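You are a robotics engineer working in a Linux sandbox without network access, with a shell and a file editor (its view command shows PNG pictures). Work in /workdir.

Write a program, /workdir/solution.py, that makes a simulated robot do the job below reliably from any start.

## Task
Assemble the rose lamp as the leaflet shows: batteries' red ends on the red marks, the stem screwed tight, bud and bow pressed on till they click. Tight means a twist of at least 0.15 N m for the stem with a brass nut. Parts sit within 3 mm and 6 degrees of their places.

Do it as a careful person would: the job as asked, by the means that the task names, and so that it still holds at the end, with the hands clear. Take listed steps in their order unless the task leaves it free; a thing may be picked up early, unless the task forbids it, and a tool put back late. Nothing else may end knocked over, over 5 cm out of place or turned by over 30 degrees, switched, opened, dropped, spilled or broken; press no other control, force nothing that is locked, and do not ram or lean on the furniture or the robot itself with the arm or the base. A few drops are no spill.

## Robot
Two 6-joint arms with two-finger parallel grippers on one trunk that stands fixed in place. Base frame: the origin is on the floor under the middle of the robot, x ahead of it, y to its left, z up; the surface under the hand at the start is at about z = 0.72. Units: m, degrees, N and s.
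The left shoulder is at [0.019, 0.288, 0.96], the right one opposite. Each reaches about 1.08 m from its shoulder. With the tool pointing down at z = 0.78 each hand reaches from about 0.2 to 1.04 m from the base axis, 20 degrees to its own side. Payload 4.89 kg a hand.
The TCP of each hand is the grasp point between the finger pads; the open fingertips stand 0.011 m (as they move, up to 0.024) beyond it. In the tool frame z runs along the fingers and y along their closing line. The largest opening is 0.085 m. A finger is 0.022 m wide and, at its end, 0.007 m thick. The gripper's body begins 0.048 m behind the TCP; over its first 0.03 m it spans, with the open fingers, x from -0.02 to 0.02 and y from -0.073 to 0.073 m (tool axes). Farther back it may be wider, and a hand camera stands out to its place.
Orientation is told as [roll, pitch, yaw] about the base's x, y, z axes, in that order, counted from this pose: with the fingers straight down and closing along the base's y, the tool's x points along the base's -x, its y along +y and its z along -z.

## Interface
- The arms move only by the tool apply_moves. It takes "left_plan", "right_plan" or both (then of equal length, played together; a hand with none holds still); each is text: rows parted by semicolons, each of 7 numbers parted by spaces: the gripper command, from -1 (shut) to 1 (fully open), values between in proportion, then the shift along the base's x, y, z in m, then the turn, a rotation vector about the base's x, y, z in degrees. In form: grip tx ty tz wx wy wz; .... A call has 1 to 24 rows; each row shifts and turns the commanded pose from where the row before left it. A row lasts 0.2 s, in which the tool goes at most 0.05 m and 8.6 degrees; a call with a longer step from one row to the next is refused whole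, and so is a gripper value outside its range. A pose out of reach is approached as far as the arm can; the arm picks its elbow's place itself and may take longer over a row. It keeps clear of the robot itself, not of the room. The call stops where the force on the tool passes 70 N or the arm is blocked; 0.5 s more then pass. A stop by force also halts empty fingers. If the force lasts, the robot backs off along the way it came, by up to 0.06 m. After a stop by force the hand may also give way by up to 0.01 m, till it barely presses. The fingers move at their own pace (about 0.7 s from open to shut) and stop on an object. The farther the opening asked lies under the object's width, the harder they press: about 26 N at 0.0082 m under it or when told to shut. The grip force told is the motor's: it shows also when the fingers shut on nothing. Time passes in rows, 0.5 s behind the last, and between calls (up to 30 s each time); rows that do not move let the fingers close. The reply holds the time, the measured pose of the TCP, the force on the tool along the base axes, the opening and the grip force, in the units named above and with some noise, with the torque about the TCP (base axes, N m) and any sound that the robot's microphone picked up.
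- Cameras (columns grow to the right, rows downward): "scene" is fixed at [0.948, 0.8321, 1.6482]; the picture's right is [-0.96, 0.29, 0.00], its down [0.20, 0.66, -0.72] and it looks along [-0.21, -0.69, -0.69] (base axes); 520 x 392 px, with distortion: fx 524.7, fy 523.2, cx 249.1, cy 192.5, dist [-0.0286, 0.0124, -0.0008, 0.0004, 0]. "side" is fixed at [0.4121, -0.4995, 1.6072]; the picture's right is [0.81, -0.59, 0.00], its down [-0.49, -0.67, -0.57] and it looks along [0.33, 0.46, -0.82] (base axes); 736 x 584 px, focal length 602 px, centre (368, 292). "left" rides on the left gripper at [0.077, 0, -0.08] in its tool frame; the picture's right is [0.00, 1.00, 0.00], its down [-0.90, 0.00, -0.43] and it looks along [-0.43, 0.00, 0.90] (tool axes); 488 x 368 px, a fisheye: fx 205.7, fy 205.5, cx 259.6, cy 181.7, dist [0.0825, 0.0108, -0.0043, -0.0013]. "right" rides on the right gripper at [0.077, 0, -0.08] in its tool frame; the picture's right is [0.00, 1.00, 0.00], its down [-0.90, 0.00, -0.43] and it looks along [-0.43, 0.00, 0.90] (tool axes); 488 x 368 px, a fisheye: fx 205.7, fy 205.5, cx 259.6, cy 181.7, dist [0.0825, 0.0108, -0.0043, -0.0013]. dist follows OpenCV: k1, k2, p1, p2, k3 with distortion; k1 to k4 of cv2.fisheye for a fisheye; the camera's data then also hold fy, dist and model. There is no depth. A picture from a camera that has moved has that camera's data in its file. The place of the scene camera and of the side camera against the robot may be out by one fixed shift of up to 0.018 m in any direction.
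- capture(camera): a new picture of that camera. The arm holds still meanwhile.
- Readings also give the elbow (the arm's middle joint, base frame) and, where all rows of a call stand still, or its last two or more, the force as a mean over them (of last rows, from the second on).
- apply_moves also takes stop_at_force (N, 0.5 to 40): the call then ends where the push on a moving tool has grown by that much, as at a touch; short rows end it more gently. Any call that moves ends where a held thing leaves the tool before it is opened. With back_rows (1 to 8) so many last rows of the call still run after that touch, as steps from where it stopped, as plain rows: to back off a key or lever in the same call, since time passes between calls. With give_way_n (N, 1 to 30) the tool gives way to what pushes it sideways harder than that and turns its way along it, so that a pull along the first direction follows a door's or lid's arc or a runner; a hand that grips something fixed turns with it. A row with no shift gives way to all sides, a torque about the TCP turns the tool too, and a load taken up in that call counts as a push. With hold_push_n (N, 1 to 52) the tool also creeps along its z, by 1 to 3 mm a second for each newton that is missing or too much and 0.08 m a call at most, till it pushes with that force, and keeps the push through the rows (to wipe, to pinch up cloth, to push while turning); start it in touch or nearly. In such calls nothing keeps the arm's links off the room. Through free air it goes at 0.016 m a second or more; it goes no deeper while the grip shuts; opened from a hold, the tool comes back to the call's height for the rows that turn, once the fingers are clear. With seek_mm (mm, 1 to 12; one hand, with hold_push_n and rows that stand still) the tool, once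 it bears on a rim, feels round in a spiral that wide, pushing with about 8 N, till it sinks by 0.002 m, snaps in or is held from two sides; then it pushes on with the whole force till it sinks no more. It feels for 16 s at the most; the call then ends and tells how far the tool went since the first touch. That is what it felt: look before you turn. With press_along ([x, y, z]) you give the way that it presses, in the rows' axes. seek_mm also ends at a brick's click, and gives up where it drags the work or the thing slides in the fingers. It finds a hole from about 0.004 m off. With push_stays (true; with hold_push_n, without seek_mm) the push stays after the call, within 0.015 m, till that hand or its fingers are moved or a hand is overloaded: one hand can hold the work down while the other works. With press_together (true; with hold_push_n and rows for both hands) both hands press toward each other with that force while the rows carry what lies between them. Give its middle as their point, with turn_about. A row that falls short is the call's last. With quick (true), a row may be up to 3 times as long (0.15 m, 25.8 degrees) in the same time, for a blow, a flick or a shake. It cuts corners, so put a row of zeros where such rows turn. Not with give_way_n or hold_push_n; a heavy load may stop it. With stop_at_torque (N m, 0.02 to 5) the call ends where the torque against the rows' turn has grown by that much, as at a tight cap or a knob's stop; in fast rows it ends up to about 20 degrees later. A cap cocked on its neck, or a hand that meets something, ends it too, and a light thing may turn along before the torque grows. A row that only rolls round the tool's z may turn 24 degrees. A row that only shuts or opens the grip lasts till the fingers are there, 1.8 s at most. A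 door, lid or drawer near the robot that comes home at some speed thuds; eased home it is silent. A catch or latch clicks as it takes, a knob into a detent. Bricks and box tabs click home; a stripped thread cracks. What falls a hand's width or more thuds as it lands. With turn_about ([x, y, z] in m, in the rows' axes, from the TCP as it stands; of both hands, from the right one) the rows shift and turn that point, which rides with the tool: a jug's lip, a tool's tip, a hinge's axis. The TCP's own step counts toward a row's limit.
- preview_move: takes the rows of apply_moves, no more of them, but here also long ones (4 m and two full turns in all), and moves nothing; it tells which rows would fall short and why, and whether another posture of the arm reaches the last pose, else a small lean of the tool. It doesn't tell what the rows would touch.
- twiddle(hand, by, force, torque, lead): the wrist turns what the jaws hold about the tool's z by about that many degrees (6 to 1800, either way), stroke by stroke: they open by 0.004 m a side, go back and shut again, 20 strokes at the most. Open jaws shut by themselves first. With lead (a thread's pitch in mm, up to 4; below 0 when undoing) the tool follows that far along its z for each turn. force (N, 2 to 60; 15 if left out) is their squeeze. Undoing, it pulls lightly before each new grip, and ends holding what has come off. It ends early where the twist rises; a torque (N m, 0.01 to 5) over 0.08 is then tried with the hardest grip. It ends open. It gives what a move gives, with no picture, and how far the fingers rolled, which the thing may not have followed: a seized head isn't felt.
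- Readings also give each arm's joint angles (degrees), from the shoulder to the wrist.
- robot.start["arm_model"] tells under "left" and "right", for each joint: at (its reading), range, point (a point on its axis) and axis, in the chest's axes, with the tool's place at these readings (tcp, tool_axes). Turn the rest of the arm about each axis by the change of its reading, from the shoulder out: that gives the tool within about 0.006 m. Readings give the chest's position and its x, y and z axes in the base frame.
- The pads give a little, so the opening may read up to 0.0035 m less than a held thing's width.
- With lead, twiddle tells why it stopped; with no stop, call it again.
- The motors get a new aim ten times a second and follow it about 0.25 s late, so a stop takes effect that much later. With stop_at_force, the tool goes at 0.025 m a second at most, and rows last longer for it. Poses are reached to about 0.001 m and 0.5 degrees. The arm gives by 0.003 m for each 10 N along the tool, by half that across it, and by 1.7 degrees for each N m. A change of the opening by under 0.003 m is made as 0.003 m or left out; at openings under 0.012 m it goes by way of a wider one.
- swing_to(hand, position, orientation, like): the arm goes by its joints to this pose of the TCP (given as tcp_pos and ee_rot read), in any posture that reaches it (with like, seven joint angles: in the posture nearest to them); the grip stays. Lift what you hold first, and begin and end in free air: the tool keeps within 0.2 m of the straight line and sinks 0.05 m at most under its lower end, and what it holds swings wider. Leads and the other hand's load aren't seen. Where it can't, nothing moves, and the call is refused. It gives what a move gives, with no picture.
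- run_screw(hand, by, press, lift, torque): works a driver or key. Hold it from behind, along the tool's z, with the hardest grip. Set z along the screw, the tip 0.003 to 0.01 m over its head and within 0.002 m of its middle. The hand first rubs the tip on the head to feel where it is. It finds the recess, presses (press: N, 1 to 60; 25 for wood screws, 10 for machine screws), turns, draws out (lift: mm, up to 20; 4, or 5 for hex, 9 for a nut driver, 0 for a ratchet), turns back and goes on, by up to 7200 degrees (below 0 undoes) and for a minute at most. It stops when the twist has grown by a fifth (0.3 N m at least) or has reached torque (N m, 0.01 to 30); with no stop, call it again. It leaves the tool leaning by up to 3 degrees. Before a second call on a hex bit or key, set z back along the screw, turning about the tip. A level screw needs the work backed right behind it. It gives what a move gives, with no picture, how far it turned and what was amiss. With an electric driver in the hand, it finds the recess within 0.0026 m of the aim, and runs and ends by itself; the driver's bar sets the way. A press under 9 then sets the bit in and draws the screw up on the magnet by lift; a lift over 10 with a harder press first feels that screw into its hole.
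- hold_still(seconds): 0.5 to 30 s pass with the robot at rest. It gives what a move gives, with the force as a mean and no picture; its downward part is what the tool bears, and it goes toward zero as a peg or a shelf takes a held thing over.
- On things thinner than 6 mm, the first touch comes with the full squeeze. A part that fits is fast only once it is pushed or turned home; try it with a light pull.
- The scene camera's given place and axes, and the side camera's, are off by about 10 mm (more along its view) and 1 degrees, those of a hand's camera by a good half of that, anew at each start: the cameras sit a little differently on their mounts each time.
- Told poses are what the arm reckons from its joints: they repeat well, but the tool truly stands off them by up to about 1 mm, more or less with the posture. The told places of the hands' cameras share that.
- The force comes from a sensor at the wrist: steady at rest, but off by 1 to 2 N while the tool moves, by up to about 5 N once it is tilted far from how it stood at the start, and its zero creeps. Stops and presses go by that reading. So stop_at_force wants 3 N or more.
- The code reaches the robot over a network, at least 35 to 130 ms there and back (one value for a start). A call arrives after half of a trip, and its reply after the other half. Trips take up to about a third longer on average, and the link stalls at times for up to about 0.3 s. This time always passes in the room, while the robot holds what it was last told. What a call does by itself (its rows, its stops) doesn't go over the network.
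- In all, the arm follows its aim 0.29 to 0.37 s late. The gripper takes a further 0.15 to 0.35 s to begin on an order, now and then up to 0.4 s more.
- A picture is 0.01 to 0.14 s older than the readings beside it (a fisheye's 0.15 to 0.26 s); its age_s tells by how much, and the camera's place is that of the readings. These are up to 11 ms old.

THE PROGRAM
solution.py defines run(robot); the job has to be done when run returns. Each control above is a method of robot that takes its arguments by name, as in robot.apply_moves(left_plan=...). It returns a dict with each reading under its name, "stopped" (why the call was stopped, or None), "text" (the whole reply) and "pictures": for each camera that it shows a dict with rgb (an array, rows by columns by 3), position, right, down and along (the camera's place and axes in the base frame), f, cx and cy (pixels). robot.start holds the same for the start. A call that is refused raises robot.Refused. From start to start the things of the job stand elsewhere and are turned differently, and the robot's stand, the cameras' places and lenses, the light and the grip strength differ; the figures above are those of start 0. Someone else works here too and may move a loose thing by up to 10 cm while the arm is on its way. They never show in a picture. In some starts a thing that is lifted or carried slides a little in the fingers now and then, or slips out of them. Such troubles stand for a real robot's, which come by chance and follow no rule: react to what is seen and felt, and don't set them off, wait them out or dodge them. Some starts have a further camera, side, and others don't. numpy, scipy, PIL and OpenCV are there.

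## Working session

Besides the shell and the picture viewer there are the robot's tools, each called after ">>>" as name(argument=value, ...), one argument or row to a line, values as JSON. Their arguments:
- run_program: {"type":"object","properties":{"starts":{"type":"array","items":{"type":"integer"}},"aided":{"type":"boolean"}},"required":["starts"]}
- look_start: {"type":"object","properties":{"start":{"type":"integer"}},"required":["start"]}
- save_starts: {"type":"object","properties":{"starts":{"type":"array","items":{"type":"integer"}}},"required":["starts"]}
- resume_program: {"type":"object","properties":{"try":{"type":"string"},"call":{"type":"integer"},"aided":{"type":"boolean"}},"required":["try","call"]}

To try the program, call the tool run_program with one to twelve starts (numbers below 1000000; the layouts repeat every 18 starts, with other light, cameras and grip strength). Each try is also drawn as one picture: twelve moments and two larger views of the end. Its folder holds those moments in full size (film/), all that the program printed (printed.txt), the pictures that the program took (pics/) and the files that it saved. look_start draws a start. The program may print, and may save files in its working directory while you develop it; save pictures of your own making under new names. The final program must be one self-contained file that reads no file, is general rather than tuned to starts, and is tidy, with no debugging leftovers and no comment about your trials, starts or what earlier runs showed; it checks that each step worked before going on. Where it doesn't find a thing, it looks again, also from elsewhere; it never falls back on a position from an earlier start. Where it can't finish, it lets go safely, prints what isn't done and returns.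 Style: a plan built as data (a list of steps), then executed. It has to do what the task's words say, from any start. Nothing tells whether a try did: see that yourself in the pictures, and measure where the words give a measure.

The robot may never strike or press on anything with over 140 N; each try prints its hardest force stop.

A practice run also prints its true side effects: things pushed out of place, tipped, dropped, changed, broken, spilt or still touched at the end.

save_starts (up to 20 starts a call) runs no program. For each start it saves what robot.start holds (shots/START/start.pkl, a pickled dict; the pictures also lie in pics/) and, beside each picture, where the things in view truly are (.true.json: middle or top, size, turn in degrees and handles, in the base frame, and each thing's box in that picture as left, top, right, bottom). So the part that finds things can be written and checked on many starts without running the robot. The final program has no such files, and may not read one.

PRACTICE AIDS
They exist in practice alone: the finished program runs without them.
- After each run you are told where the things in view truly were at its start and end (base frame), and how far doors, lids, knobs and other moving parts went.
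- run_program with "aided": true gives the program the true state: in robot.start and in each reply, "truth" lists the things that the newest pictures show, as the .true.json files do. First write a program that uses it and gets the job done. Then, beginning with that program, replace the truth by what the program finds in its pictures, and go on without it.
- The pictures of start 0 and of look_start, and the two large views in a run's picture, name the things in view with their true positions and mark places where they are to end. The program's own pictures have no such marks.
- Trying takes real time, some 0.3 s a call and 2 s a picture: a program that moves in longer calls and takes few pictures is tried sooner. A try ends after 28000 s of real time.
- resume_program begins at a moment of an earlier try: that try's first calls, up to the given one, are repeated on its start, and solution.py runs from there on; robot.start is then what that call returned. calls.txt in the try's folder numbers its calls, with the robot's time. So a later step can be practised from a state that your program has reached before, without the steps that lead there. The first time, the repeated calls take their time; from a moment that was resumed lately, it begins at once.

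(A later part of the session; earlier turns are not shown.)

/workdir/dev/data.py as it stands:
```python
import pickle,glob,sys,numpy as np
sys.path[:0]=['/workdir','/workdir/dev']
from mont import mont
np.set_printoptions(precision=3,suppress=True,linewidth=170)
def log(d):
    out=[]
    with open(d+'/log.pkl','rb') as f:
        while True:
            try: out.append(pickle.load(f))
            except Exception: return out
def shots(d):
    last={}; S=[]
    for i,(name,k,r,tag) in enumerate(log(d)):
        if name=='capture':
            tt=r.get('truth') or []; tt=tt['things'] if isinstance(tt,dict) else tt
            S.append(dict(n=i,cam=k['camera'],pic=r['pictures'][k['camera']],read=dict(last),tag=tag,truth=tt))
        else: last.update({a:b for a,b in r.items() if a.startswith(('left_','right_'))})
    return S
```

```bash
cd /workdir; cat src/40_table.py dev/trace.py; ls dev
```

```text
# ---------------------------------------------------------------- what stands on the table

def widened(heights, radius):
    size = 2 * round(radius / GRID) + 1
    return cv2.dilate(np.float32(heights), cv2.getStructuringElement(cv2.MORPH_ELLIPSE, (size, size)))


def footprint(points):
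    """The grid's cells under the convex hull of the points."""
    mask = np.zeros(GROUND.shape[:2], np.uint8)
    return cv2.fillConvexPoly(mask, cv2.convexHull(cells(points)[:, ::-1]), 1) > 0


def around(point, radius):
    return np.linalg.norm(GROUND[..., :2] - point[:2], axis=-1) < radius


def opened(mask):
    """The mask without specks."""
    return cv2.morphologyEx(np.uint8(mask), cv2.MORPH_OPEN, np.ones((3, 3)))


def patches(mask, least_area):
    """The connected patches of a mask, the largest first."""
    labels = cv2.connectedComponents(opened(mask))[1]
    areas = np.bincount(labels.ravel()) * GRID ** 2
    return [labels == i for i in np.argsort(-areas) if i and areas[i] > least_area]


def leaflet_heights(sheet):
    """A leaflet leans back from the front edge of the patch that it hides on the table."""
    depth = GRID * np.cumsum(np.cumsum(sheet, axis=0) > 0, axis=0)
    width = depth[-1] > np.median(depth[-1][sheet.any(0)]) - 0.03
    return np.minimum(2.8 * depth, 0.28) * width


class Table:
    """Where the parts are, and how high everything else stands."""

    def __init__(self):
        self.places, self.lamp, self.tried_spots = {}, [BASE], []
        self.fixtures = np.full(GROUND.shape[:2], TABLE + 0.2)
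        self.top = np.zeros(GROUND.shape[:2], bool)

    @property
    def stack(self):
        """The parts on the lamp's axis, from the top down."""
        parts = [part for part, pose in self.places.items() if level_gap(pose, self.places[BASE]) < 0.008]
        return sorted(parts, key=lambda part: -part.focus(self.places[part])[2])

    @property
    def summit(self):
        """The highest point on the lamp's axis."""
        top = max(part.levels(self.places[part]).max() for part in self.stack)
        return np.array([*self.places[BASE][:2, 3], top])

    def chart(self, views):
        """Maps the bare table top, and the boards, leaflets and other things on it."""
        def seen(colour, height=0.0):
            return overhead(views, colour, GROUND + UP * (TABLE + height))

        if not (bare := patches(seen("table") > 0.5, 0.01)):
            raise Setback("the table is not in sight")
        top = footprint(GROUND[np.any(bare, axis=0)])
        heights, table = np.zeros(top.shape), seen("table", 0.008)
        for board in patches(top & (seen("wood", 0.008) - table > 0.55), 0.0006):
            box = cv2.minAreaRect(np.float32(GROUND[board][:, :2]))
            # A narrow board is a holder with pins along its edges.
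            heights[footprint(cv2.boxPoints(box))] = 0.01 if min(box[1]) > 0.04 else 0.016
        heights[cv2.blur(table, (5, 5)) > 0.75] = 0
        solid = widened(~top, 0.02) + widened(self.part_heights(), 0.012) == 0
        rest = solid & (table < 0.35)
        for block in patches(rest & ((heights == 0) | (seen("brown", 0.014) > 0.4)), 0.0005):
            heights[block] = 0.02
        heights[widened(rest & (seen("white", 0.03) > 0.4), 0.006) > 0] = 0.05
        for low, high in itertools.pairwise((0.012, 0.035, 0.065, 0.1, 0.14, 0.185)):
            solid &= seen("wood", low) < 0.4
            heights = np.maximum(heights, high * opened(solid))
        paper = np.uint8(top & (seen("white") - seen("green") > 0.5))
        for sheet in patches(cv2.morphologyEx(paper, cv2.MORPH_CLOSE, np.ones((7, 7))), 0.008)[::-1]:
            slope = leaflet_heights(footprint(GROUND[sheet]))
            heights = np.where(widened(footprint(GROUND[sheet]), 0.015) + slope > 0, slope, heights)
            heights[:, ~top.any(0)] = slope.max(1, keepdims=True)
        self.fixtures, self.top = TABLE + heights, top

    def heights(self, without):
        return np.maximum(self.fixtures, self.part_heights(without))

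    def part_heights(self, without=()):
        heights = np.zeros(GROUND.shape[:2])
        for part, pose in self.places.items():
            for block in () if part in without else part.blocks:
                points = moved(pose, block)
                np.maximum(heights, points[:, 2].max(), heights, where=footprint(points))
        return heights

    def is_print(self, part, pose):
        """Whether a supposed battery is only the picture of one on the base's floor."""
        return (part in BATTERIES and level_gap(pose, self.places.get(BASE, frame())) < 0.05
                and pose[2, 3] < TABLE + 0.005)

    def search(self, views, part, allowed, raised=0.0):
        """Notes where the pictures show the part, and tells whether they do. A part that was
        overlooked before and charted as a fixture is struck from the chart."""
        for other, pose in self.places.items():
            if other not in (part, BASE, DOME):
                allowed = allowed & ~around(other.middle(pose), 0.012)
        pose = find(views, part, allowed, raised, lambda pose: not self.is_print(part, pose))
        if pose is None:
            return False
        under, foot = footprint(moved(pose, part.points)), part.levels(pose).min()
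        if np.median(self.fixtures[under]) > foot + 0.017:
            self.fixtures[widened(under, 0.009) > 0] = max(foot, TABLE)
        seeing = best_views(views, part.focus(pose))
        if (self.heights([part])[under] == TABLE).mean() > 0.7 and foot < TABLE + 0.011:
            pose = fit(seeing, part.pieces, part.grounded(pose), SLIDING, (4, 3, 3))
        self.note(part, right_way_up(seeing[:3], pose) if part is BOW else pose)
        return True

    def recheck(self, views, point):
        """Looks again for loose things near the point that are no longer where they were."""
        for part, pose in list(self.places.items()):
            seeing = best_views(views, part.focus(pose))
            if (part not in self.lamp[1:] and level_gap(pose, frame(point)) < 0.2
                    and len(seeing) > 1 and agreement(seeing, part.pieces, pose) < 0.2):
                self.search(views, part, around(pose[:3, 3], 0.15))

    def shows(self, view, part, least):
        """Whether the picture shows the part where it is thought to be."""
        pose = fit([view], part.pieces, self.places[part], SLIDING, (6, 4, 3))
        return gap(pose, self.places[part]) < 0.005 and agreement([view], part.pieces, pose) > least

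    def is_bare(self, view, point):
        """Whether the picture shows nothing new on the table round the point."""
        bare = around(point, 0.06) & (widened(self.heights(()) + ~self.top, 0.018) < TABLE + MM)
        pixels = view.project(np.vstack([point, GROUND[bare] + UP * TABLE]))[None]
        strange = pick(view.clear, pixels) * (pick(view.like("wood or shade"), pixels) < 0.3)
        return strange.sum() * GRID ** 2 < 0.0003

    def track(self, view):
        """Follows the lamp by the uppermost landmark that shows well; tells whether one does."""
        for part in self.stack:
            known = self.places[part]
            if part in (BOW, DOME, COVER, BASE):
                pose = fit([view], part.pieces, known, SLIDING, (8, 5, 3, 3))
                if agreement([view], part.pieces, pose) > 0.4:
                    self.note(BASE, shifted(self.places[BASE], (pose - known)[:3, 3]))
                    return True
            view.hide([points for _, points in part.pieces], known)
        return False

    def note(self, part, pose):
        """Records a part's place. All that is on the base goes along with it."""
        if part is BASE and BASE in self.places:
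            base = self.places[BASE]
            for other, place in self.places.items():
                if level_gap(place, base) < 0.045:
                    self.places[other] = shifted(place, (pose - base)[:3, 3])
        self.places[part] = pose

    def free_spots(self, part, start, bringer, taker):
        """Places where one arm can set the part down in easy reach of another, the best first."""
        heights = self.heights([part])
        free, airy, inland = (GRID * cv2.distanceTransform(np.uint8(mask), cv2.DIST_L2, 5) for mask in
                              (self.top & (heights == TABLE), heights < TABLE + 0.09, self.top))
        costs = (np.linalg.norm((GROUND - start)[..., :2], axis=-1) - 10 * np.minimum(free, 0.055)
                 - 3 * np.minimum(airy, 0.14) - 4 * np.minimum(inland, 0.1)
                 - 0.5 * around(bringer.shoulder, 0.9)
                 + sum(0.3 * around(spot, 0.05) for spot in self.tried_spots))
        costs[(free < part.points[:, 0].max() + 0.006) | ~around(taker.shoulder, 0.86)] = np.inf
        spots = []
        while len(spots) < 16 and np.isfinite(costs.min()):
            spots.append(GROUND[np.unravel_index(costs.argmin(), costs.shape)])
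            costs[around(spots[-1], 0.04)] = np.inf
        if not spots:
            raise Setback(f"the table has no free spot for the {part.name}")
        return spots


class Clearance:
    """Judges tool poses against what stands on the table."""

    def __init__(self, table, without=()):
        self.maps = {0: table.heights(without)}
        self.dome = None if DOME in table.lamp else table.places.get(DOME)

    def headroom(self, points, margin):
        if margin not in self.maps:
            self.maps[margin] = widened(self.maps[0], margin)
        below = self.maps[margin][tuple(np.moveaxis(cells(points), -1, 0))]
        return (points[..., 2] - below).min(-1)

    def usable(self, side, poses):
        posture = Posture(side, poses)
        return posture.reachable & (self.headroom(posture.joints, 0.066) > 0.066)

    def clears(self, arm, poses):
        """Whether the hand and what it holds touch nothing in any of the poses."""
        return all(self.headroom(moved(pose, arm.points), 0.006) > 0.003 for pose in poses)

    def airy(self, arm, poses):
        """Whether the arm may pass briskly through each pose with what it holds.

        The tall dome may have been moved since it was seen, so an empty hand gives it a wide berth.
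        """
        airy = self.usable(arm.side, poses)
        points, floor = moved(poses[airy], arm.points), 0.055
        if self.dome is not None and not arm.load:
            near = np.linalg.norm(points[..., :2] - self.dome[:2, 3], axis=-1) < 0.15
            floor = np.where(near, DOME.height, floor)
        airy[airy] = (self.headroom(points, 0.018) > 0.012) & (points[..., 2] > TABLE + floor).all(1)
        return airy

    def costs(self, side, poses, width, slack, rise):
        """How tight each pose is (inf if too tight) for a hand that comes down from `rise`
        above and whose fingers work between `width` and `slack` more."""
        usable = self.usable(side, poses) & Posture(side, shifted(poses, UP * rise)).reachable
        costs = np.where(usable, 0.3 * (Posture(side, poses).roll / 180) ** 2, np.inf)
        fingers, body = hand_points(width + slack)
        fingers = np.vstack([fingers, hand_points(width)[0]])
        fingers, body = moved(poses[usable], fingers), moved(poses[usable], body)
        for margin, price in (0.015, 0.2), (0.006, 0.4), (0.003, 2.5), (0, 8):
            depth = np.maximum(0.001 - self.headroom(fingers, margin),
                               0.006 - self.headroom(body, 2 * margin + 0.006))
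            costs[usable] += price * np.clip(depth / 0.003, 0, 1)
        blocked = ((depth > 0.012) | (self.headroom(body, 0.003) < 0.002)
                   | (fingers[..., 2].min(1) < TABLE))
        costs[usable] += np.where(blocked, np.inf, 0)
        return costs

    def easiest(self, arm, poses, extra, width, slack, rise):
        """The least costly pose, or None."""
        costs = self.costs(arm.side, poses, width, slack, rise) + arm.effort(poses) + extra
        return poses[costs.argmin()] if np.isfinite(costs).any() else None

import pickle as _pickle, time as _time, traceback as _tb
np.set_printoptions(precision=4,suppress=True,linewidth=200)
_TN={'base':'lamp base','first battery':'battery','second battery':'battery','stem':'brass','red cup':'red petal','pink cup':'pink petal','leaf sleeve':'sleeve'}
import builtins as _b
_TF=open('trace.txt','w')
def print(*a,**k):
    _b.print(*a,**k,file=_TF,flush=True)
    if str(a[0]).startswith(('Setback','Not done')): _b.print(*a)
class _Recorder:
    def __init__(s, robot):
        s._r = robot; s.start = robot.start; s.Refused = robot.Refused
        s.f = open('log.pkl', 'wb'); s.n = 0; s.truth = {}; s.tag = ''; s.time=0
        s._log('start', {}, robot.start)
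    def _log(s, name, k, r):
        r = dict(r); s.time=r.get('time',s.time)
        if name == 'start': r['pictures'] = {}
        _pickle.dump((name, k, r, s.tag), s.f); s.f.flush()
        tt = r.get('truth') or []
        tt = tt['things'] if isinstance(tt, dict) else tt
        new = {}
        for t in tt: new.setdefault(t['name'], []).append(t)
        if name in ('start', 'capture'): s.truth.update(new)
        extra = [x[:150] for x in r['text'].split('\n') if not x.startswith(('left_', 'right_', 'chest', 'time', 'taken','strokes')) and 'joints allow' not in x and 'changed by as much' not in x and 'stops so far' not in x]
        if extra and name != 'start': print('  >>', s.n, r.get('time'), extra)
    def __getattr__(s, name):
        def call(**k):
            r = getattr(s._r, name)(**k); s.n += 1; s._log(name, k, r); return r
        return call
def _say(*a): print('   ',_R.n,*a)
def _err(part,pose):
    c=part.middle(pose); out=f'{part.name} {c.round(4)} tilt {tilt(pose):.0f}'
    T=[t for n in _R.truth if _TN.get(part.name,part.name) in n for t in _R.truth[n]]
    if T:
        t=min(T,key=lambda t:np.linalg.norm(t['centre']-c)); out+=f' | err {((c-t["centre"])/MM).round(1)} true tilt {t["tilt"]}'
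        if part in (BASE,*BATTERIES): out+=f' yaw {np.degrees(np.arctan2(pose[1,0],pose[0,0])):.1f}/{t["yaw"]}'
    return out
def _wrap(cls,name,after):
    f=getattr(cls,name)
    def g(*a,**k):
        old=_R.tag; _R.tag=old+'/'+name
        try: r=f(*a,**k)
        finally: _R.tag=old
        try: after(r,*a,**k)
        except Exception: _tb.print_exc()
        return r
    setattr(cls,name,g)
def _state(shop): return dict(places={p.name:v for p,v in shop.table.places.items()},lamp=[p.name for p in shop.table.lamp],fixtures=shop.table.fixtures.astype(np.float32),top=shop.table.top,corr=[a.calibration.mount for a in shop.arms],n=_R.n)
_wrap(Workshop,'survey',lambda r,s:_say('survey missing',[p.name for p in KIT if p not in s.table.places]))
_wrap(Workshop,'locate',lambda r,s,p:_say('locate',_err(p,s.table.places[p])))
_wrap(Workshop,'sight',lambda r,s,a:(p:=next(p for p in s.table.stack if p in (BOW,DOME,COVER,BASE))) and _say('sight',_err(p,s.table.places[p]),'cam',((r.pose-s.table.places[p])[:3,3]).round(2),'a %.2f'%agreement([r],p.pieces,s.table.places[p]),*(['drift',((np.linalg.inv(r.tool)@fit([r],a.load.part.pieces,r.tool@a.load.seen,SLIDING,(8,5,3,3))-a.load.seen)[:3,3]/MM).round(1),'\n          held',_err(a.load.part,a.pose@a.load.hold)] if a.load else [])))
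_wrap(Workshop,'choose_grasp',lambda g,s,st:_say('grasp',g.arm.side,'direct' if g.direct else f'relay lean {g.lean:.0f}',f'tilt {180-tilt(g.pose):.0f} open {g.opening:.3f} roll {Posture(g.arm.side,g.pose).roll:.0f} cost {Clearance(s.table,[st.part]).costs(g.arm.side,g.pose[None],g.width,g.opening-g.width,g.rise)[0]:.2f}'))
_wrap(Workshop,'take',lambda r,s,p,g:_say('took',g.arm.opening,'seen-hold',((g.arm.load.seen-g.arm.load.hold)[:3,3]/MM).round(1)))
_wrap(Workshop,'put_down',lambda r,s,a:_say('put',a.pose[:3,3].round(3),f'tilt {180-tilt(a.pose):.0f}'))
_wrap(Arm,'feel',lambda r,a,p,*x:_say('feel',r,((a.pose-p)[:3,3]/MM).round(1),a.read('ft_force')) if r or 'take' not in _R.tag else 0)
_wrap(Arm,'twist',lambda r,a,c,n=1:print(f'[{n}:{r:.2f}]',end=''))
_wrap(Mount,'secure',lambda r,st,s,a:_say('secure',r,'excess %.1f'%((s.table.places[st.part]-st.home(s.table))[2,3]/MM)))
_wrap(Workshop,'carry_out',lambda r,s,st:(_pickle.dump(_state(s),open('state%d.pkl'%PLAN.index(st),'wb')),_say('== t',_R.time,'real %.0f cpu %.0f'%(_time.time()-_T0,_time.process_time()))))
_run=run
def run(robot):
    global _R,_T0
    _R=_Recorder(robot); _T0=_time.time(); _run(_R)
budset.py
cal.py
cal2.pkl
calls.py
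collect.py
data.py
drop.py
e1.py
e10.py
e11.py
e12.py
e13.py
e14.py
e15.py
e16.py
e17.py
e18.py
e19.py
e2.py
e20.py
e21.py
e22.py
e23.py
e24.py
e3.py
e4.py
e5.py
e6.py
e7.py
e8.py
e9.py
ed.py
events.py
kin.py
lab.py
lib0.py
poses.pkl
rec.py
refcal.pkl
refcal.py
shapes.py
shapes2.py
show.py
t_base.py
t_bow.py
t_bud.py
t_bud2.py
t_cal.py
t_chart.py
t_find.py
t_ov.py
t_plan.py
t_relay.py
t_survey.py
trace.py
ts
```

```bash
cd /workdir; for s in 48 39 43 36; do echo "#### $s"; W=260 ./tl 045_start$s "Done: screw" "Done: tighten" | grep -v sight; done
```

```text
#### 48
Done: screw the stem on.
 381 feel False [ 0.6 -0.2 -0.2] [-0.3 0. 1.9]
 427 feel False [-0.3 -0.2 -0.2] [ 0.3 -0.7 2.1]
 473 feel False [ 0.6 -0. -1.4] [ 0.2 -0.7 1.8]
 518 feel False [-0. -0.3 -1.1] [-0.2 -1. 2.3]
 564 feel False [ 0.1 -0.6 -0.4] [-0.1 -0.6 1.9]
 608 feel False [-0.3 -0.3 -0.8] [-0.7 -1.1 2.6]
 653 feel False [-0.3 0.8 -1.2] [ 0.3 -1. 2.2]
 699 feel False [ 0.1 -0.5 -0.5] [-0.7 -0.6 1.6]
 745 feel False [ 0.4 0. -0.8] [-0.1 -0.4 2. ]
 791 feel False [ 0.7 -0.2 -0.3] [ 0.2 -1.1 2.4]
 837 feel False [-0.3 0.3 -0.6] [-0.1 -1.5 1.5]
 883 feel False [0. 0.2 0.7] [ 0.4 -1.3 2.3]
[8:0.07][2:0.19][2:0.25][2:0.20][2:0.25][2:0.18][2:0.19][2:0.20]Setback at 'tighten the stem': the base turns along with the nut.
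 919 feel False [-0.2 -0.7 -1.4] [ 0.7 -1.1 1.5]
[8:0.07][2:0.22][2:0.21][2:0.24][2:0.22][2:0.24][2:0.18][2:0.21]Setback at 'tighten the stem': the base turns along with the nut.
 955 feel False [ 0. -0.9 -1.1] [-0.2 -1.3 1.6]
[8:0.07][2:0.22][2:0.24][2:0.27][2:0.27][2:0.23][2:0.21][2:0.21]Setback at 'tighten the stem': the base turns along with the nut.
 991 feel False [ 0.5 0.2 -0.9] [-0.3 -1.3 2.1]
[8:0.10][2:0.18][2:0.30][2:0.24][2:0.25][2:0.27][2:0.25][2:0.14][2:0.21][2:0.18][2:0.22]Setback at 'tighten the stem': the base turns along with the nut.
 1033 feel False [-0.3 0. -1.2] [ 0.2 -1.4 2. ]
[8:0.10][2:0.21][2:0.25][2:0.24][2:0.25][2:0.27][2:0.23][2:0.24]Setback at 'tighten the stem': the base turns along with the nut.
 1069 feel False [-0.2 -0.5 -0.4] [-0.3 -1. 1.9]
[8:0.08][2:0.14][2:0.25][2:0.26][2:0.25][2:0.28][2:0.26][2:0.22][2:0.19]Setback at 'tighten the stem': the base turns along with the nut.
 1107 feel False [ 0.4 0.7 -1.1] [-0.1 -1.9 2.1]
 1143 feel True [-0.4 -0.6 6.4] [ 0.7 -1.2 2.1]
 1144 secure True excess -0.6
Done: tighten the stem.
#### 39
Done: screw the stem on.
 392 feel False [-0.1 -0.2 -0.9] [ 0.3 -0.2 -1.3]
 438 feel False [ 0.4 -1. -0.8] [ 0.4 0.5 -1.1]
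[8:-0.02][2:0.15][2:0.10][2:0.07][2:0.02][2:0.02][2:0.10][2:0.12][2:0.21][2:0.16][2:0.21]Setback at 'tighten the stem': the base turns along with the nut.
 480 feel False [ 0.6 0.1 -1. ] [ 0.2 0.2 -1.2]
[8:-0.02][2:0.20][2:0.17][2:0.16][2:0.15][2:0.08][2:0.05][2:0.06][2:0.09][2:0.14][2:0.25]Setback at 'tighten the stem': the base turns along with the nut.
 522 feel False [-0.5 -0. -1.2] [ 0.5 -0.4 -1.2]
[8:0.03][2:0.24][2:0.21][2:0.20][2:0.19][2:0.12][2:0.09][2:0.05][2:0.05][2:0.10][2:0.15][2:0.19][2:0.23]Setback at 'tighten the stem': the base turns along with the nut.
 568 feel False [ 0.2 0. -0.2] [ 0.3 0.1 -1. ]
 596 feel True [-0.3 0.7 5.5] [0. 0.4 0.2]
 597 secure True excess -1.5
Done: tighten the stem.
#### 43
Done: screw the stem on.
 324 feel False [ 0.5 -0.4 -1.4] [ 0.9 -1.4 -0.6]
 370 feel False [-0.6 -0. -0.7] [ 1. -1. -0.1]
[8:0.04][2:0.16][2:0.09][2:0.06][2:0.07][2:0.15][2:0.18][2:0.13][2:0.18][2:0.22][2:0.17][2:0.21][2:0.20]Setback at 'tighten the stem': the base turns along with the nut.
 416 feel False [ 0.2 0.4 -1.4] [ 0.4 -0.5 -0.6]
 444 feel True [ 0.1 -0.3 6.8] [ 0.2 -0.1 1.2]
 445 secure True excess -0.2
Done: tighten the stem.
#### 36
Done: screw the stem on.
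 425 feel False [-0.6 0. -0.5] [-0.4 -0.5 0.5]
 471 feel False [-0.2 -0.8 -0.8] [-0.2 -1. 0.1]
 515 feel True [0.6 0.5 5.5] [ 0. -0.2 1.7]
 516 secure True excess -1.5
Done: tighten the stem.
```

```bash
cd /workdir; for s in 36 51; do echo "#### $s"; X=zzz W=220 ./tl 045_start$s "Done: slide the leaf" "Done: slide the calyx" | head -40; done; ls -la runs/045_start51 runs/045_start36
```

```text
#### 36
Done: slide the leaf sleeve on.
 661 locate calyx [ 0.6584 -0.2973 0.7275] tilt 0 | err [-2.6 -0.3 -0.5] 0
 661 grasp right direct tilt 20 open 0.062 roll 82 cost 0.66
 >> 673 1593.4 ['stopped in row 3 (right hand): the held thing left the tool; the commanded pose is now the measured one']
Setback at 'slide the calyx on': the calyx slipped out of the fingers.
 693 locate calyx [ 0.6585 -0.3048 0.7275] tilt 0 | err [-0.5 -1.8 -0.5] 0
 693 grasp left relay lean 0 tilt 30 open 0.062 roll 19 cost 0.20
 708 took 0.046 seen-hold [-1.1 0.6 0.6]
 717 feel False [ 0.1 -0.2 0.4] [ 0.1 -1.4 0.9]
 718 feel True [-0. -0.1 8.6] [ 0.8 -1.3 2.1]
 720 put [ 0.613 -0.004 0.814] tilt 30
 732 locate calyx [ 0.6113 -0.0026 0.7275] tilt 0 | err [-0.7 -1.6 -0.5] 0
 732 grasp left direct tilt 0 open 0.062 roll -5 cost 0.00
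 747 took 0.046 seen-hold [-1.6 -0.2 -0. ]
 750 sight cover [ 0.7421 -0.1352 0.7508] tilt 0 | err [ 0.1 -0.2 -1.2] 0 cam [-0. -0. 0.29] a 0.91 drift [0.3 0.1 0. ] 
 held calyx [ 0.793 -0.0648 0.9167] tilt 0 | err [ 2. -1.8 -0.3] 0
 757 feel True [ 0.5 -0. 39.5] [ 0.1 -1.2 1.6]
 762 feel True [-0.1 0.3 39.6] [ 0.4 -1.1 1.3]
 767 feel True [-0.2 -0.6 39.2] [-0.1 -1.1 1.3]
 772 feel True [-0.7 -0.4 38.2] [ 0.4 -1.3 -0.2]
 775 feel True [-0.1 0.1 3.3] [ 0.3 -1. 1.1]
 780 sight cover [ 0.7422 -0.1351 0.7508] tilt 0 | err [ 0.2 -0.1 -1.2] 0 cam [-0. -0. 0.29] a 0.90
 788 feel True [0.6 0.7 5.7] [ 0.3 -1. 2.1]
 789 secure True excess -1.3
 789 == t 1870.8 real 2427 cpu 83
Done: slide the calyx on.
#### 51
Done: slide the leaf sleeve on.
 564 locate calyx [0.6167 0.054 0.7275] tilt 0 | err [-0.3 -1. -0.5] 0
 564 grasp right direct tilt 0 open 0.062 roll 22 cost 0.00
 579 took 0.046 seen-hold [ 0.1 0.3 -0. ]
 582 sight cover [ 0.7453 -0.1583 0.7528] tilt 0 | err [-0.7 0.7 0.8] 0 cam [-0. 0. 0.27] a 0.71 drift [-0.5 -0.5 0. ] 
 held calyx [ 0.8333 -0.1709 0.9187] tilt 0 | err [-0.7 -0.9 -0.3] 0
 589 feel True [-0.5 -0.1 45.9] [0.3 0.3 0.4]
 >> 594 1345.3 ['stopped in row 8 (right hand): the held thing left the tool; the commanded pose is now the measured one']
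Setback at 'slide the calyx on': the calyx slipped out of the fingers.
 598 sight cover [ 0.7458 -0.1581 0.7528] tilt 0 | err [-0.2 0.9 0.8] 0 cam [-0. 0. 0.28] a 0.71
 605 feel True [-0.1 -0.5 36.3] [ 0.1 -0.1 1.7]
 609 secure False excess 19.0
Setback at 'slide the calyx on': the calyx was not found.
 >> 652 1466.4 ['heard: thud, thud, thud, thud']
 679 survey missing ['calyx']
Setback at 'slide the calyx on': the calyx was not found.
 739 survey missing ['calyx']
Setback at 'slide the calyx on': the calyx was not found.
 799 survey missing ['calyx']
Setback at 'slide the calyx on': the calyx was not found.
 859 survey missing ['calyx']
Setback at 'slide the calyx on': the calyx was not found.
 920 survey missing ['calyx']
Setback at 'slide the calyx on': the calyx was not found.
 980 survey missing ['calyx']
Setback at 'slide the calyx on': the calyx was not found.
 1041 survey missing ['calyx']
Setback at 'slide the calyx on': the calyx was not found.
 1102 survey missing ['calyx']
Setback at 'slide the calyx on': the calyx was not found.
 1102 == t 2439.0 real 3029 cpu 201
Not done: slide the calyx on; slide the red cup on; slide the pink cup on; press the bud on; put the dome on; press the bow on.
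runs/045_start36:
total 8844
drwxr-xr-x   2 agent agent    4096 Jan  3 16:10 .
drwxr-xr-x 112 agent agent    4096 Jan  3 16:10 ..
-rw-r--r--   1 agent agent   27460 Jan  1  1970 calls.txt
-rw-r--r--   1 agent agent 1722830 Jan  1  1970 film.png
-rw-r--r--   1 agent agent      71 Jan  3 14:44 printed.txt
-rw-r--r--   1 agent agent   84778 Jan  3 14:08 solution.py
-rw-r--r--   1 agent agent  552698 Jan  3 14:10 state0.pkl
-rw-r--r--   1 agent agent  552701 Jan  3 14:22 state1.pkl
-rw-r--r--   1 agent agent  552718 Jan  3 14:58 state10.pkl
-rw-r--r--   1 agent agent  552720 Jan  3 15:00 state11.pkl
-rw-r--r--   1 agent agent  552722 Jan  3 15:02 state12.pkl
-rw-r--r--   1 agent agent  552703 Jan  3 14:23 state2.pkl
-rw-r--r--   1 agent agent  552706 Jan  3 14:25 state3.pkl
-rw-r--r--   1 agent agent  552708 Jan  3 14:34 state4.pkl
-rw-r--r--   1 agent agent  552708 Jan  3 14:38 state5.pkl
-rw-r--r--   1 agent agent  552710 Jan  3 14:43 state6.pkl
-rw-r--r--   1 agent agent  552712 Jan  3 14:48 state7.pkl
-rw-r--r--   1 agent agent  552714 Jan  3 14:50 state8.pkl
-rw-r--r--   1 agent agent  552716 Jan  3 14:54 state9.pkl
-rw-r--r--   1 agent agent   14291 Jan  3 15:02 trace.txt

runs/045_start51:
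total 6092
drwxr-xr-x   2 agent agent    4096 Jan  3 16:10 .
drwxr-xr-x 112 agent agent    4096 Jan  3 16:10 ..
-rw-r--r--   1 agent agent   26052 Jan  1  1970 calls.txt
-rw-r--r--   1 agent agent 1673357 Jan  1  1970 film.png
-rw-r--r--   1 agent agent     721 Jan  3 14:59 printed.txt
-rw-r--r--   1 agent agent   84778 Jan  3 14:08 solution.py
-rw-r--r--   1 agent agent  552698 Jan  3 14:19 state0.pkl
-rw-r--r--   1 agent agent  552701 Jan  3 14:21 state1.pkl
-rw-r--r--   1 agent agent  552703 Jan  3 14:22 state2.pkl
-rw-r--r--   1 agent agent  552705 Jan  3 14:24 state3.pkl
-rw-r--r--   1 agent agent  552708 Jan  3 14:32 state4.pkl
-rw-r--r--   1 agent agent  552708 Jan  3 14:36 state5.pkl
-rw-r--r--   1 agent agent  552710 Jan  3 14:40 state6.pkl
-rw-r--r--   1 agent agent  552542 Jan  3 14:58 state7.pkl
-rw-r--r--   1 agent agent    8584 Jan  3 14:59 trace.txt
```

```bash
cd /workdir; grep -n "" runs/045_start51/calls.txt | sed -n '575,625p' | cut -c1-200; echo; grep -n "" runs/045_start36/calls.txt | sed -n '660,680p' | cut -c1-200
```

```text
575:575 1313.7 s apply_moves
576:576 1315.9 s apply_moves
577:577 1317.2 s hold_still
578:578 1317.4 s capture
579:579 1318.9 s apply_moves
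580:580 1323.9 s apply_moves
581:581 1325.1 s hold_still
582:582 1325.4 s capture
583:583 1328.4 s apply_moves
584:584 1329.7 s apply_moves
585:585 1331.0 s apply_moves
586:586 1332.2 s apply_moves
587:587 1333.5 s hold_still
588:588 1333.8 s capture
589:589 1338.0 s apply_moves
590:590 1339.3 s apply_moves
591:591 1340.5 s apply_moves
592:592 1341.8 s apply_moves
593:593 1343.2 s apply_moves
594:594 1345.3 s apply_moves
595:595 1348.0 s hold_still
596:596 1351.2 s apply_moves
597:597 1352.4 s hold_still
598:598 1352.6 s capture
599:599 1354.5 s apply_moves
600:600 1356.9 s apply_moves
601:601 1358.2 s apply_moves
602:602 1359.4 s apply_moves
603:603 1360.7 s apply_moves
604:604 1366.3 s apply_moves
605:605 1371.6 s apply_moves
606:606 1374.5 s apply_moves
607:607 1377.3 s apply_moves
608:608 1379.8 s apply_moves
609:609 1381.0 s apply_moves
610:610 1383.8 s apply_moves
611:611 1385.0 s hold_still
612:612 1385.3 s capture
613:613 1387.9 s apply_moves
614:614 1389.1 s hold_still
615:615 1389.3 s capture
616:616 1391.9 s apply_moves
617:617 1393.1 s hold_still
618:618 1393.3 s capture
619:619 1405.4 s apply_moves
620:620 1407.0 s apply_moves
621:621 1410.3 s apply_moves
622:622 1412.3 s apply_moves
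623:623 1413.5 s hold_still
624:624 1413.8 s capture
625:625 1417.7 s apply_moves

660:660 1564.1 s hold_still
661:661 1564.4 s capture
662:662 1567.6 s apply_moves
663:663 1573.7 s apply_moves
664:664 1579.4 s apply_moves
665:665 1581.2 s apply_moves
666:666 1582.5 s apply_moves
667:667 1583.8 s hold_still
668:668 1584.2 s capture
669:669 1588.1 s apply_moves
670:670 1590.3 s apply_moves
671:671 1591.6 s hold_still
672:672 1591.8 s capture
673:673 1593.4 s apply_moves
674:674 1596.2 s hold_still
675:675 1601.5 s apply_moves
676:676 1602.8 s hold_still
677:677 1603.0 s capture
678:678 1609.1 s apply_moves
679:679 1613.2 s apply_moves
680:680 1614.5 s hold_still
```

View /workdir/runs/045_start51/film.png

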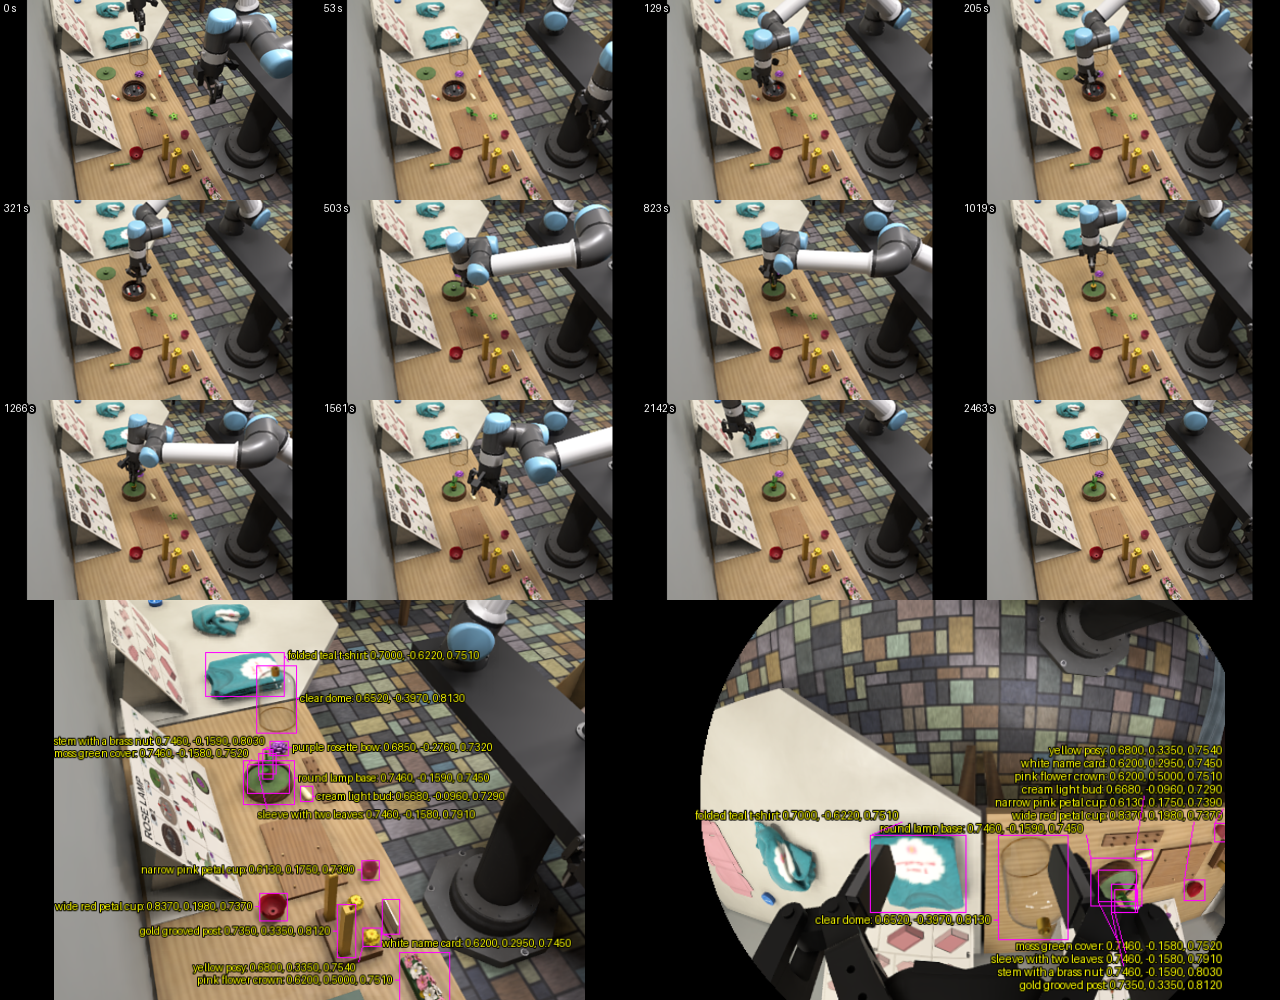

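```bash
cd /workdir; grep -l "calyx" runs/*/trace.txt | wc -l; for f in runs/0{3,4}*/trace.txt; do awk -v f=$f '/Done: slide the leaf/{p=1} /Done: slide the calyx/{p=0} p && /(took|slipped|secure|feel True)/{ if ($2=="feel") printf "f%s ", $(NF-3); else if ($2=="took") printf "T%s ", $3; else if ($2=="secure") printf "S%s ", $NF; else printf "SLIP "; q=1} END{if(q) print f}' $f; done
```

```text
57
T0.0459 f[ T0.0459 f[ f[ S-0.9 runs/037_start1/trace.txt
T0.046 f] f3.7] S-1.3 runs/037_start11/trace.txt
T0.046 f] T0.046 f[ f34.5] f[ f4.7] f[ S-1.3 runs/037_start5/trace.txt
T0.0459 f5.1] T0.0459 f34.8] f2.7] f2.9] S-2.1 runs/037_start6/trace.txt
T0.0459 f] T0.0459 f35.7] f35.4] f35.4] f3.3] f[0.9 S-0.8 runs/038_start0/trace.txt
T0.046 f35.5] f35.6] f35.7] f35.6] f1.4] f6.5] S-0.5 runs/038_start11/trace.txt
T0.0461 f2.7] T0.0461 f34.9] f1.6] f5.2] S-1.8 runs/038_start4/trace.txt
f2.9] f4.1] SLIP SLIP runs/038_start7/trace.txt
T0.046 f[ f[ f34.8] f[ f[ S-1.5 runs/038_start8/trace.txt
T0.0461 f34.5] f[ f[0.4 f] T0.0461 f[ f34.4] f[-0.2 f4.9] S-2.1 runs/039_start10/trace.txt
T0.046 f35.7] f35.9] f35.8] f35.8] f35.9] f[0.4 f2.2] f6.2] S-0.8 runs/039_start11/trace.txt
T0.046 f[1. T0.0456 f[ T0.046 f34.7] f[ f[ f[ f0.8] f4.3] S-2.7 runs/039_start14/trace.txt
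T0.0461 f[-0.4 T0.0461 f0.4 f[-0.2 S-1.5 runs/039_start15/trace.txt
T0.046 f[ T0.046 f[ f[-0.4 f[ T0.046 f[0. f1.8] f5.5] S-1.5 runs/039_start16/trace.txt
T0.0459 f35.4] f35.8] f[ f34.6] f34.9] f35.7] f35.7] f5.9] S-1.1 runs/039_start3/trace.txt
T0.0461 f] T0.0461 f4.3] T0.0461 f[-0.8 f35.5] f34.8] f0.3] f[0.1 S-2.0 runs/039_start4/trace.txt
T0.0451 f[ T0.0458 f24.2] f[ f[ f22.2] f1.1 f22.4] f[ f[ S-2.6 runs/039_start7/trace.txt
T0.0459 f[ T0.0459 f38.9] f[ f[ f6.3] f6.5] S-0.5 runs/040_start1/trace.txt
T0.046 f39.7] f[-0.6 f[-0.5 f39.5] f39.5] f8.2] f5.3] S-1.7 runs/040_start11/trace.txt
T0.046 f5.5] f5.9] S-1.1 runs/040_start12/trace.txt
T0.0461 f[ T0.0461 f[ f[ f[ f[ f[ f[ f[ f6.1] S-0.9 runs/040_start13/trace.txt
T0.0459 f39.8] f39.9] f39.7] f39.8] f38.7] f5.7] f6.3] S-0.7 runs/040_start17/trace.txt
T0.0461 f2.8] f5.8] S-1.2 runs/040_start2/trace.txt
T0.0453 f[0.2 T0.046 f[ f38.4] f[ f[ f[ f0.4 f[ f0.3 S-1.4 runs/040_start5/trace.txt
T0.0459 f10.3] T0.0459 f39.7] f[ f[ S-1.6 runs/040_start6/trace.txt
T0.0461 f38.7] f5.5] f4.8] S-2.2 runs/040_start9/trace.txt
SLIP T0.046 f[ T0.046 f[ f[ f39.2] f[ f[ f[ S-1.3 runs/045_start36/trace.txt
T0.046 f0.1 f[ S-1.9 runs/045_start39/trace.txt
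T0.0451 f10.2] T0.0458 f[ f[ S-0.7 runs/045_start43/trace.txt
T0.046 f[ f[ S-1.3 runs/045_start48/trace.txt
T0.046 f45.9] SLIP f[ S19.0 runs/045_start51/trace.txt
```

```bash
cd /workdir; for d in $(ls runs | cut -d_ -f1 | sort -u); do f=$(ls runs/${d}_*/solution.py 2>/dev/null | head -1); [ -n "$f" ] && echo "$d $(grep -A3 '^CALYX\|"calyx"' $f | grep -o 'Grip(.*' | head -1 | cut -c1-140)"; done; grep -l "calyx" runs/0[012]*/printed.txt runs/03[0-6]*/printed.txt runs/03[0-6]*/trace.txt 2>/dev/null| tr '\n' ' '
```

```text
002 
003 
004 
005 
006 
007 
008 
009 
010 
011 
012 
013 
014 
015 
016 
017 
018 
019 
020 
021 
022 
023 
024 
025 
026 
027 
028 
029 
030 
031 
032 Grip(45.6, (2.5, 4.5), 7, 36), 72, (0, 180))
033 Grip(45.6, (2.5, 4.5), 1.5, 36), 72, (0, 180))
034 Grip(45.6, (2.5, 4.5), 1.5, 36), 72, (0, 180))
035 
036 Grip(45.6, (2.5, 4.5), 1.5, 36), 72, (0, 180))
037 Grip(45.6, (2.5, 4.5), (1.5,), 36), 72, (0, 180))
038 Grip(45.6, (2.5, 4.5), (1.5,), 36), 72, (0, 180))
039 Grip(45.9, (2.5,), (1.5,), 72, offset=5, skews=(0, -10, 10)), 72, (0, 180))
040 Grip(45.9, (2.5,), (1.5,), 72, bites=(15,), offset=7.4, skews=(0, -10, 10)),
041 Grip(45.9, (2.5,), (1.5,), 72, bites=(15,), offset=7.4, skews=(0, -10, 10)),
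042 Grip(45.9, (2.5,), (1.5,), 72, bites=(15,), offset=7.4, skews=(0, -10, 10)),
043 Grip(45.9, (2.5,), (1.5,), 72, bites=(15,), offset=7.4, skews=(0, -10, 10)),
044 Grip(45.9, (2.5,), (1.5,), 72, bites=(15,), offset=7.4, skews=(0, -10, 10)),
045 Grip(45.9, (2.5,), (1.5,), 72, bites=(15,), offset=7.4, skews=(0, -10, 10)),
runs/002_start13/printed.txt runs/018_start2/printed.txt runs/032_start2/printed.txt runs/033_start1/printed.txt runs/033_start11/printed.txt runs/033_start2/printed.txt runs/034_start1/printed.txt runs/034_start11/printed.txt runs/036_start0/printed.txt runs/036_start1/printed.txt runs/036_start11/printed.txt runs/036_start2/printed.txt runs/036_start5/printed.txt runs/036_start6/printed.txt runs/033_start1/trace.txt runs/033_start11/trace.txt runs/033_start2/trace.txt runs/034_start1/trace.txt runs/034_start11/trace.txt runs/036_start0/trace.txt runs/036_start1/trace.txt runs/036_start11/trace.txt runs/036_start2/trace.txt runs/036_start5/trace.txt runs/036_start6/trace.txt 
```

```bash
cd /workdir; for s in 038_start7 044_start17; do echo "#### $s"; X=zzz W=220 grep -i -A3 "calyx" runs/$s/trace.txt | cut -c1-200 | head -50; done; cat dev/drop.py
```

```text
#### 038_start7
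    568 locate calyx [0.8649 0.0613 0.7284] tilt 8 | err [ 0.9 -1.7 -0.6] true tilt 7
    568 grasp left relay lean 0 tilt 10 open 0.062 roll -76 cost 0.25
    576 feel True [0.3 1.1 2.9] [-0.3 -1.4 -0.8]
Setback at 'slide the calyx on': something is in the way of the calyx.
    587 locate calyx [0.8649 0.0613 0.7284] tilt 8 | err [ 0.9 -1.7 -0.6] true tilt 7
    587 grasp left relay lean 0 tilt 10 open 0.062 roll 104 cost 0.30
    596 feel True [-0.   0.6  4.1] [-0.5 -1.8 -0.1]
Setback at 'slide the calyx on': something is in the way of the calyx.
    607 locate calyx [0.865  0.0613 0.7284] tilt 8 | err [ 1.  -1.7 -0.6] true tilt 7
    607 grasp left relay lean 0 tilt 6 open 0.062 roll 36 cost 0.21
  >> 620 1297.2 ['stopped in row 3 (left hand): the held thing left the tool; the commanded pose is now the measured one']
Setback at 'slide the calyx on': the calyx slipped out of the fingers.
    629 locate calyx [0.8648 0.0573 0.7285] tilt 9 | err [ 1.8 -1.7 -0.5] true tilt 7
    629 grasp left relay lean 0 tilt 6 open 0.062 roll 21 cost 0.00
  >> 642 1337.2 ['stopped in row 3 (left hand): the held thing left the tool; the commanded pose is now the measured one']
Setback at 'slide the calyx on': the calyx slipped out of the fingers.
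    651 locate calyx [0.8643 0.0506 0.7284] tilt 8 | err [ 1.3 -1.4 -0.6] true tilt 7
    651 grasp left relay lean 0 tilt 11 open 0.062 roll 45 cost 0.22
Setback at 'slide the calyx on': the fingers did not close well on the calyx.
    673 locate calyx [0.8647 0.046  0.7283] tilt 6 | err [ 1.7 -0.  -0.7] true tilt 6
    673 grasp right relay lean 0 tilt 6 open 0.062 roll -8 cost 0.00
Setback at 'slide the calyx on': the fingers did not close well on the calyx.
    688 == t 1429.6 real 1425 cpu 42
Not done: slide the calyx on; slide the red cup on; slide the pink cup on; press the bud on; put the dome on; press the bow on.
#### 044_start17
    490 locate calyx [ 0.8315 -0.0241  0.7275] tilt 0 | err [ 1.5 -0.1 -0.5] true tilt 0
    490 grasp left direct tilt 0 open 0.062 roll 6 cost 0.60
    505 took 0.0459 seen-hold [-0.5 -1.1 -0. ]
    513 feel False [-0.  -0.4  0.5] [0.1 1.2 0.9]
--
    525 locate calyx [0.6054 0.0741 0.7275] tilt 0 | err [ 2.4  0.1 -0.5] true tilt 0
    541 took 0.0459 seen-hold [-0.2  0.3 -0.4]
    550 feel False [ 0.7 -0.2 -0.1] [-0.2 -1.7  1.8]
  >> 551 1071.9 ['stopped in row 1 (right hand): the held thing left the tool; the commanded pose is now the measured one']
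Setback at 'drop calyx': the calyx slipped out of the fingers.
    573 locate calyx [0.5677 0.0754 0.7279] tilt 179 | err [ 1.7 -1.6 -0.1] true tilt 180
    573 grasp right relay lean 77 tilt 44 open 0.062 roll -9 cost 0.00
    588 took 0.0459 seen-hold [-0.5  0.5  0.4]
    594 feel False [0.1 0.1 0.5] [-1.1  1.8 -0.3]
--
    618 locate calyx [0.6245 0.0662 0.7275] tilt 0 | err [-1.5 -1.8 -0.5] true tilt 0
    618 grasp left direct tilt 0 open 0.054 roll -21 cost 0.43
    630 took 0.0459 seen-hold [-1.5  0.2  0. ]
    638 feel False [-0.3  0.7  0.7] [ 0.2  0.3 -0.3]
--
    650 locate calyx [0.5877 0.1264 0.7275] tilt 0 | err [-1.3 -1.6 -0.5] true tilt 0
Setback at 'drop calyx': scenario: no grip.
    659 locate calyx [0.5876 0.1263 0.7275] tilt 0 | err [-1.4 -1.7 -0.5] true tilt 0
    659 grasp right direct tilt 0 open 0.062 roll -9 cost 0.04
    673 took 0.0459 seen-hold [-0.1  0.2  0. ]
    681 feel False [ 0.  -0.4 -1.1] [ 0.4 -0.6  0.8]
--
    693 locate calyx [ 0.702  -0.0691  0.7275] tilt 0 | err [ 0.  -2.1 -0.5] true tilt 0
    706 took 0.0459 seen-hold [-0.2  0.6 -0.4]
    714 feel False [-0.1 -0.3  1. ] [-0.1 -1.3  0.9]
    715 feel True [-0.6 -0.3 10.2] [ 0.1 -1.9  2.2]
--
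    738 locate calyx [0.5889 0.0801 0.7275] tilt 180 | err [ 1.9 -0.9 -0.5] true tilt 180
    738 grasp left relay lean 77 tilt 45 open 0.062 roll -12 cost 0.00
    750 took 0.0459 seen-hold [-1.4  0.9  1.3]
    758 feel False [ 0.4 -1.  -0. ] [-2.3  1.9  1.1]
--
    779 locate calyx [0.6254 0.0688 0.7275] tilt 0 | err [-1.6  0.8 -0.5] true tilt 0
    779 grasp left direct tilt 0 open 0.062 roll -24 cost 0.32
    791 took 0.0459 seen-hold [-0.6 -0.2  0. ]
    799 feel False [-0.  -0.2 -0.3] [ 0.3  0.2 -0.1]

class _Drop:
    """lays the part down on its side / upside down, gently"""
    def __init__(s,step,drop): s.step,s.drop,s.words=step,drop,'drop '+step.part.name
    def do(s,shop):
        if not s.drop: return shop.put_down(shop.fetch(s.step))
        part=s.step.part; T=shop.table
        for k in range(1):
            if k==0: shop.put_down(shop.fetch(s.step))
            shop.locate(part); pose=T.places[part]; g=part.grip; arm=shop.fitter
            if tilt(pose)>(30 if part is SLEEVE else 120): return
            if part is SLEEVE: tools=np.array([pose@st@pinch(g.width,18) for st,sk in g.stances()])
            else: tools=np.array([pose@st@pinch(g.width,g.aslant[0]+dip(p),p,g.bites[0]) for st,sk in g.stances() if not sk for p in (-60,60)])
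            tool=Clearance(T,[part]).easiest(arm,tools,0,g.width*MM,0.012,0.05)
            if tool is None: raise Setback('scenario: no grip')
            shop.take(part,Grasp(arm,tool,g.width*MM,g.width*MM+0.012,0.05,100,False))
            if part is SLEEVE:
                old=shop.stands; tl=np.linalg.inv(arm.load.hold); P=part.grounded(frame(axes=turn([45,0,0])))
                shop.stands=lambda p,h,l,spots:(np.concatenate([shifted(SPINS@P@tl,x) for x in spots]),shop.chance.uniform(0,1,24*len(spots)))
            try: T.tried_spots=[np.zeros(3)]*2; shop.put_down(arm)
            finally:
                if part is SLEEVE: shop.stands=old
            print('DROPPED')
def _run(robot):
    shop=Workshop(robot); shop.chance=np.random.default_rng(int(abs(robot.start['left_tcp_pos'][0])*1e4)); steps=[PLAN[i] for i in _WHICH]
    PLAN[1:]=[_Drop(s,k) for s in steps for k in (1,0)]; bad=set()
    global ATTEMPTS; ATTEMPTS=3
    for st in PLAN:
        if st.words in bad: continue
        if not shop.carry_out(st): bad.add(st.words); print('Not done',st.words)
_WHICH=(6,6,12,7,8)
```

```bash
cd /workdir; ls v pics shots | head -60; cat dev/lab.py | head -80; cat dtr; ls runs/045_start48 runs/044_start17; du -sh runs
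```

```text
pics:

shots:
0
1
10
11
12
13
14
15
16
17
2
3
4
5
6
7
8
9

v:
a.png
b.png
from data import *
import glob as _g, time, os
for _f in sorted(_g.glob('/workdir/src/*.py')): exec(compile(open(_f).read(),_f,'exec'))
DIRS=sorted(glob.glob('runs/029_*')+glob.glob('runs/030_*'))
def tool_of(r,h): return frame(r[h+'_tcp_pos'],Rotation.from_euler('xyz',r[h+'_ee_rot'],degrees=True).as_matrix()@DOWN)
def cals(S,M): return {c:Calibration(M[c],np.median([mkview(s).wood for s in S if s['cam']==c][:7],0)) for c in M}
def mkview(s,corr=UNCALIBRATED):
    v=View(s['pic'],tool_of(s['read'],s['cam']),s['read'][s['cam']+'_opening'],corr); v.s=s; return v
def views_of(d):
    C=pickle.load(open('dev/cal2.pkl','rb')); S=shots(d); c=cals([s for s in S if s['tag']=='survey'],{h:C[d,h] for h in MIRROR}); return [mkview(s,c[s['cam']]) for s in S]
def overlay(v,pieces,P,size=260,reach=3):
    px=v.project(moved(P,np.vstack([p for _,p in pieces]))); c=(px.min(0)+px.max(0))/2; r=np.ptp(px,axis=0).max()*0.6+2; k=size/2/r
    im=cv2.warpAffine(v.rgb,np.array([[k,0,size/2-k*c[0]],[0,k,size/2-k*c[1]]]),(size,size),flags=cv2.INTER_CUBIC)
    tr=traced(v,pieces,P,reach)
    if tr:
        for p,f in zip(tr[1],tr[4]): cv2.circle(im,tuple(((p-c)*k+size/2).round().astype(int)),1,(0,255,255) if f else (0,0,255),-1)
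    return im
class Fake:
    Refused=KeyError
    def __init__(s,start): s.start=start
def shop_of(d,k):
    st=pickle.load(open(f'{d}/state{k}.pkl','rb')); L=log(d); r=[x[2] for x in L[:st['n']+1] if x[0]!='capture'][-1]
    shop=Workshop(Fake(r)); T=shop.table; N={p.name:p for p in KIT}
    T.places={N[n]:v for n,v in st['places'].items()}; T.lamp=[N[n] for n in st['lamp']]; T.fixtures=st['fixtures'].astype(float).round(5); T.top=st.get('top')
    for a,c in zip(shop.arms,st['corr']): a.calibration=Calibration(c,UNCALIBRATED.wood)
    return shop
def hmap(T): return cv2.applyColorMap((np.sqrt((T.heights(())-TABLE).clip(0)/0.3)*255).astype(np.uint8),cv2.COLORMAP_TURBO)[::-1,::-1,::-1]
def run_views(d):
    c=dict(zip(('left','right'),pickle.load(open(sorted(glob.glob(d+'/state*.pkl'))[0],'rb'))['corr'])); S=shots(d); c=cals(S[:14],c); return [mkview(s,c[s['cam']]) for s in S]
#!/bin/bash
for d in runs/$1_*; do echo "#### $d"; grep "DROPPED\|locate\|grasp\|Setback\|>>\|took\| put" $d/trace.txt | sed 's/true tilt/tt/; s/  */ /g; s/Setback at .drop [a-z ]*.:/!/; s/| err \[[^]]*\]//; s/leaf sleeve/sl/; s/seen-hold.*//; s/open.*//' | cut -c1-130 | awk '/DROPPED/{p=7;next} /^!|>>/{print;next} p>0{print; p--; if(/ tt 0/)p=0}'; done
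runs/044_start17:
calls.txt
film.png
printed.txt
solution.py
state0.pkl
state1.pkl
state10.pkl
state2.pkl
state3.pkl
state4.pkl
state5.pkl
state6.pkl
state7.pkl
state8.pkl
state9.pkl
trace.txt

runs/045_start48:
calls.txt
film.png
printed.txt
solution.py
state0.pkl
state1.pkl
state10.pkl
state11.pkl
state12.pkl
state2.pkl
state3.pkl
state4.pkl
state5.pkl
state6.pkl
state7.pkl
state8.pkl
state9.pkl
trace.txt
1.2G	runs
```

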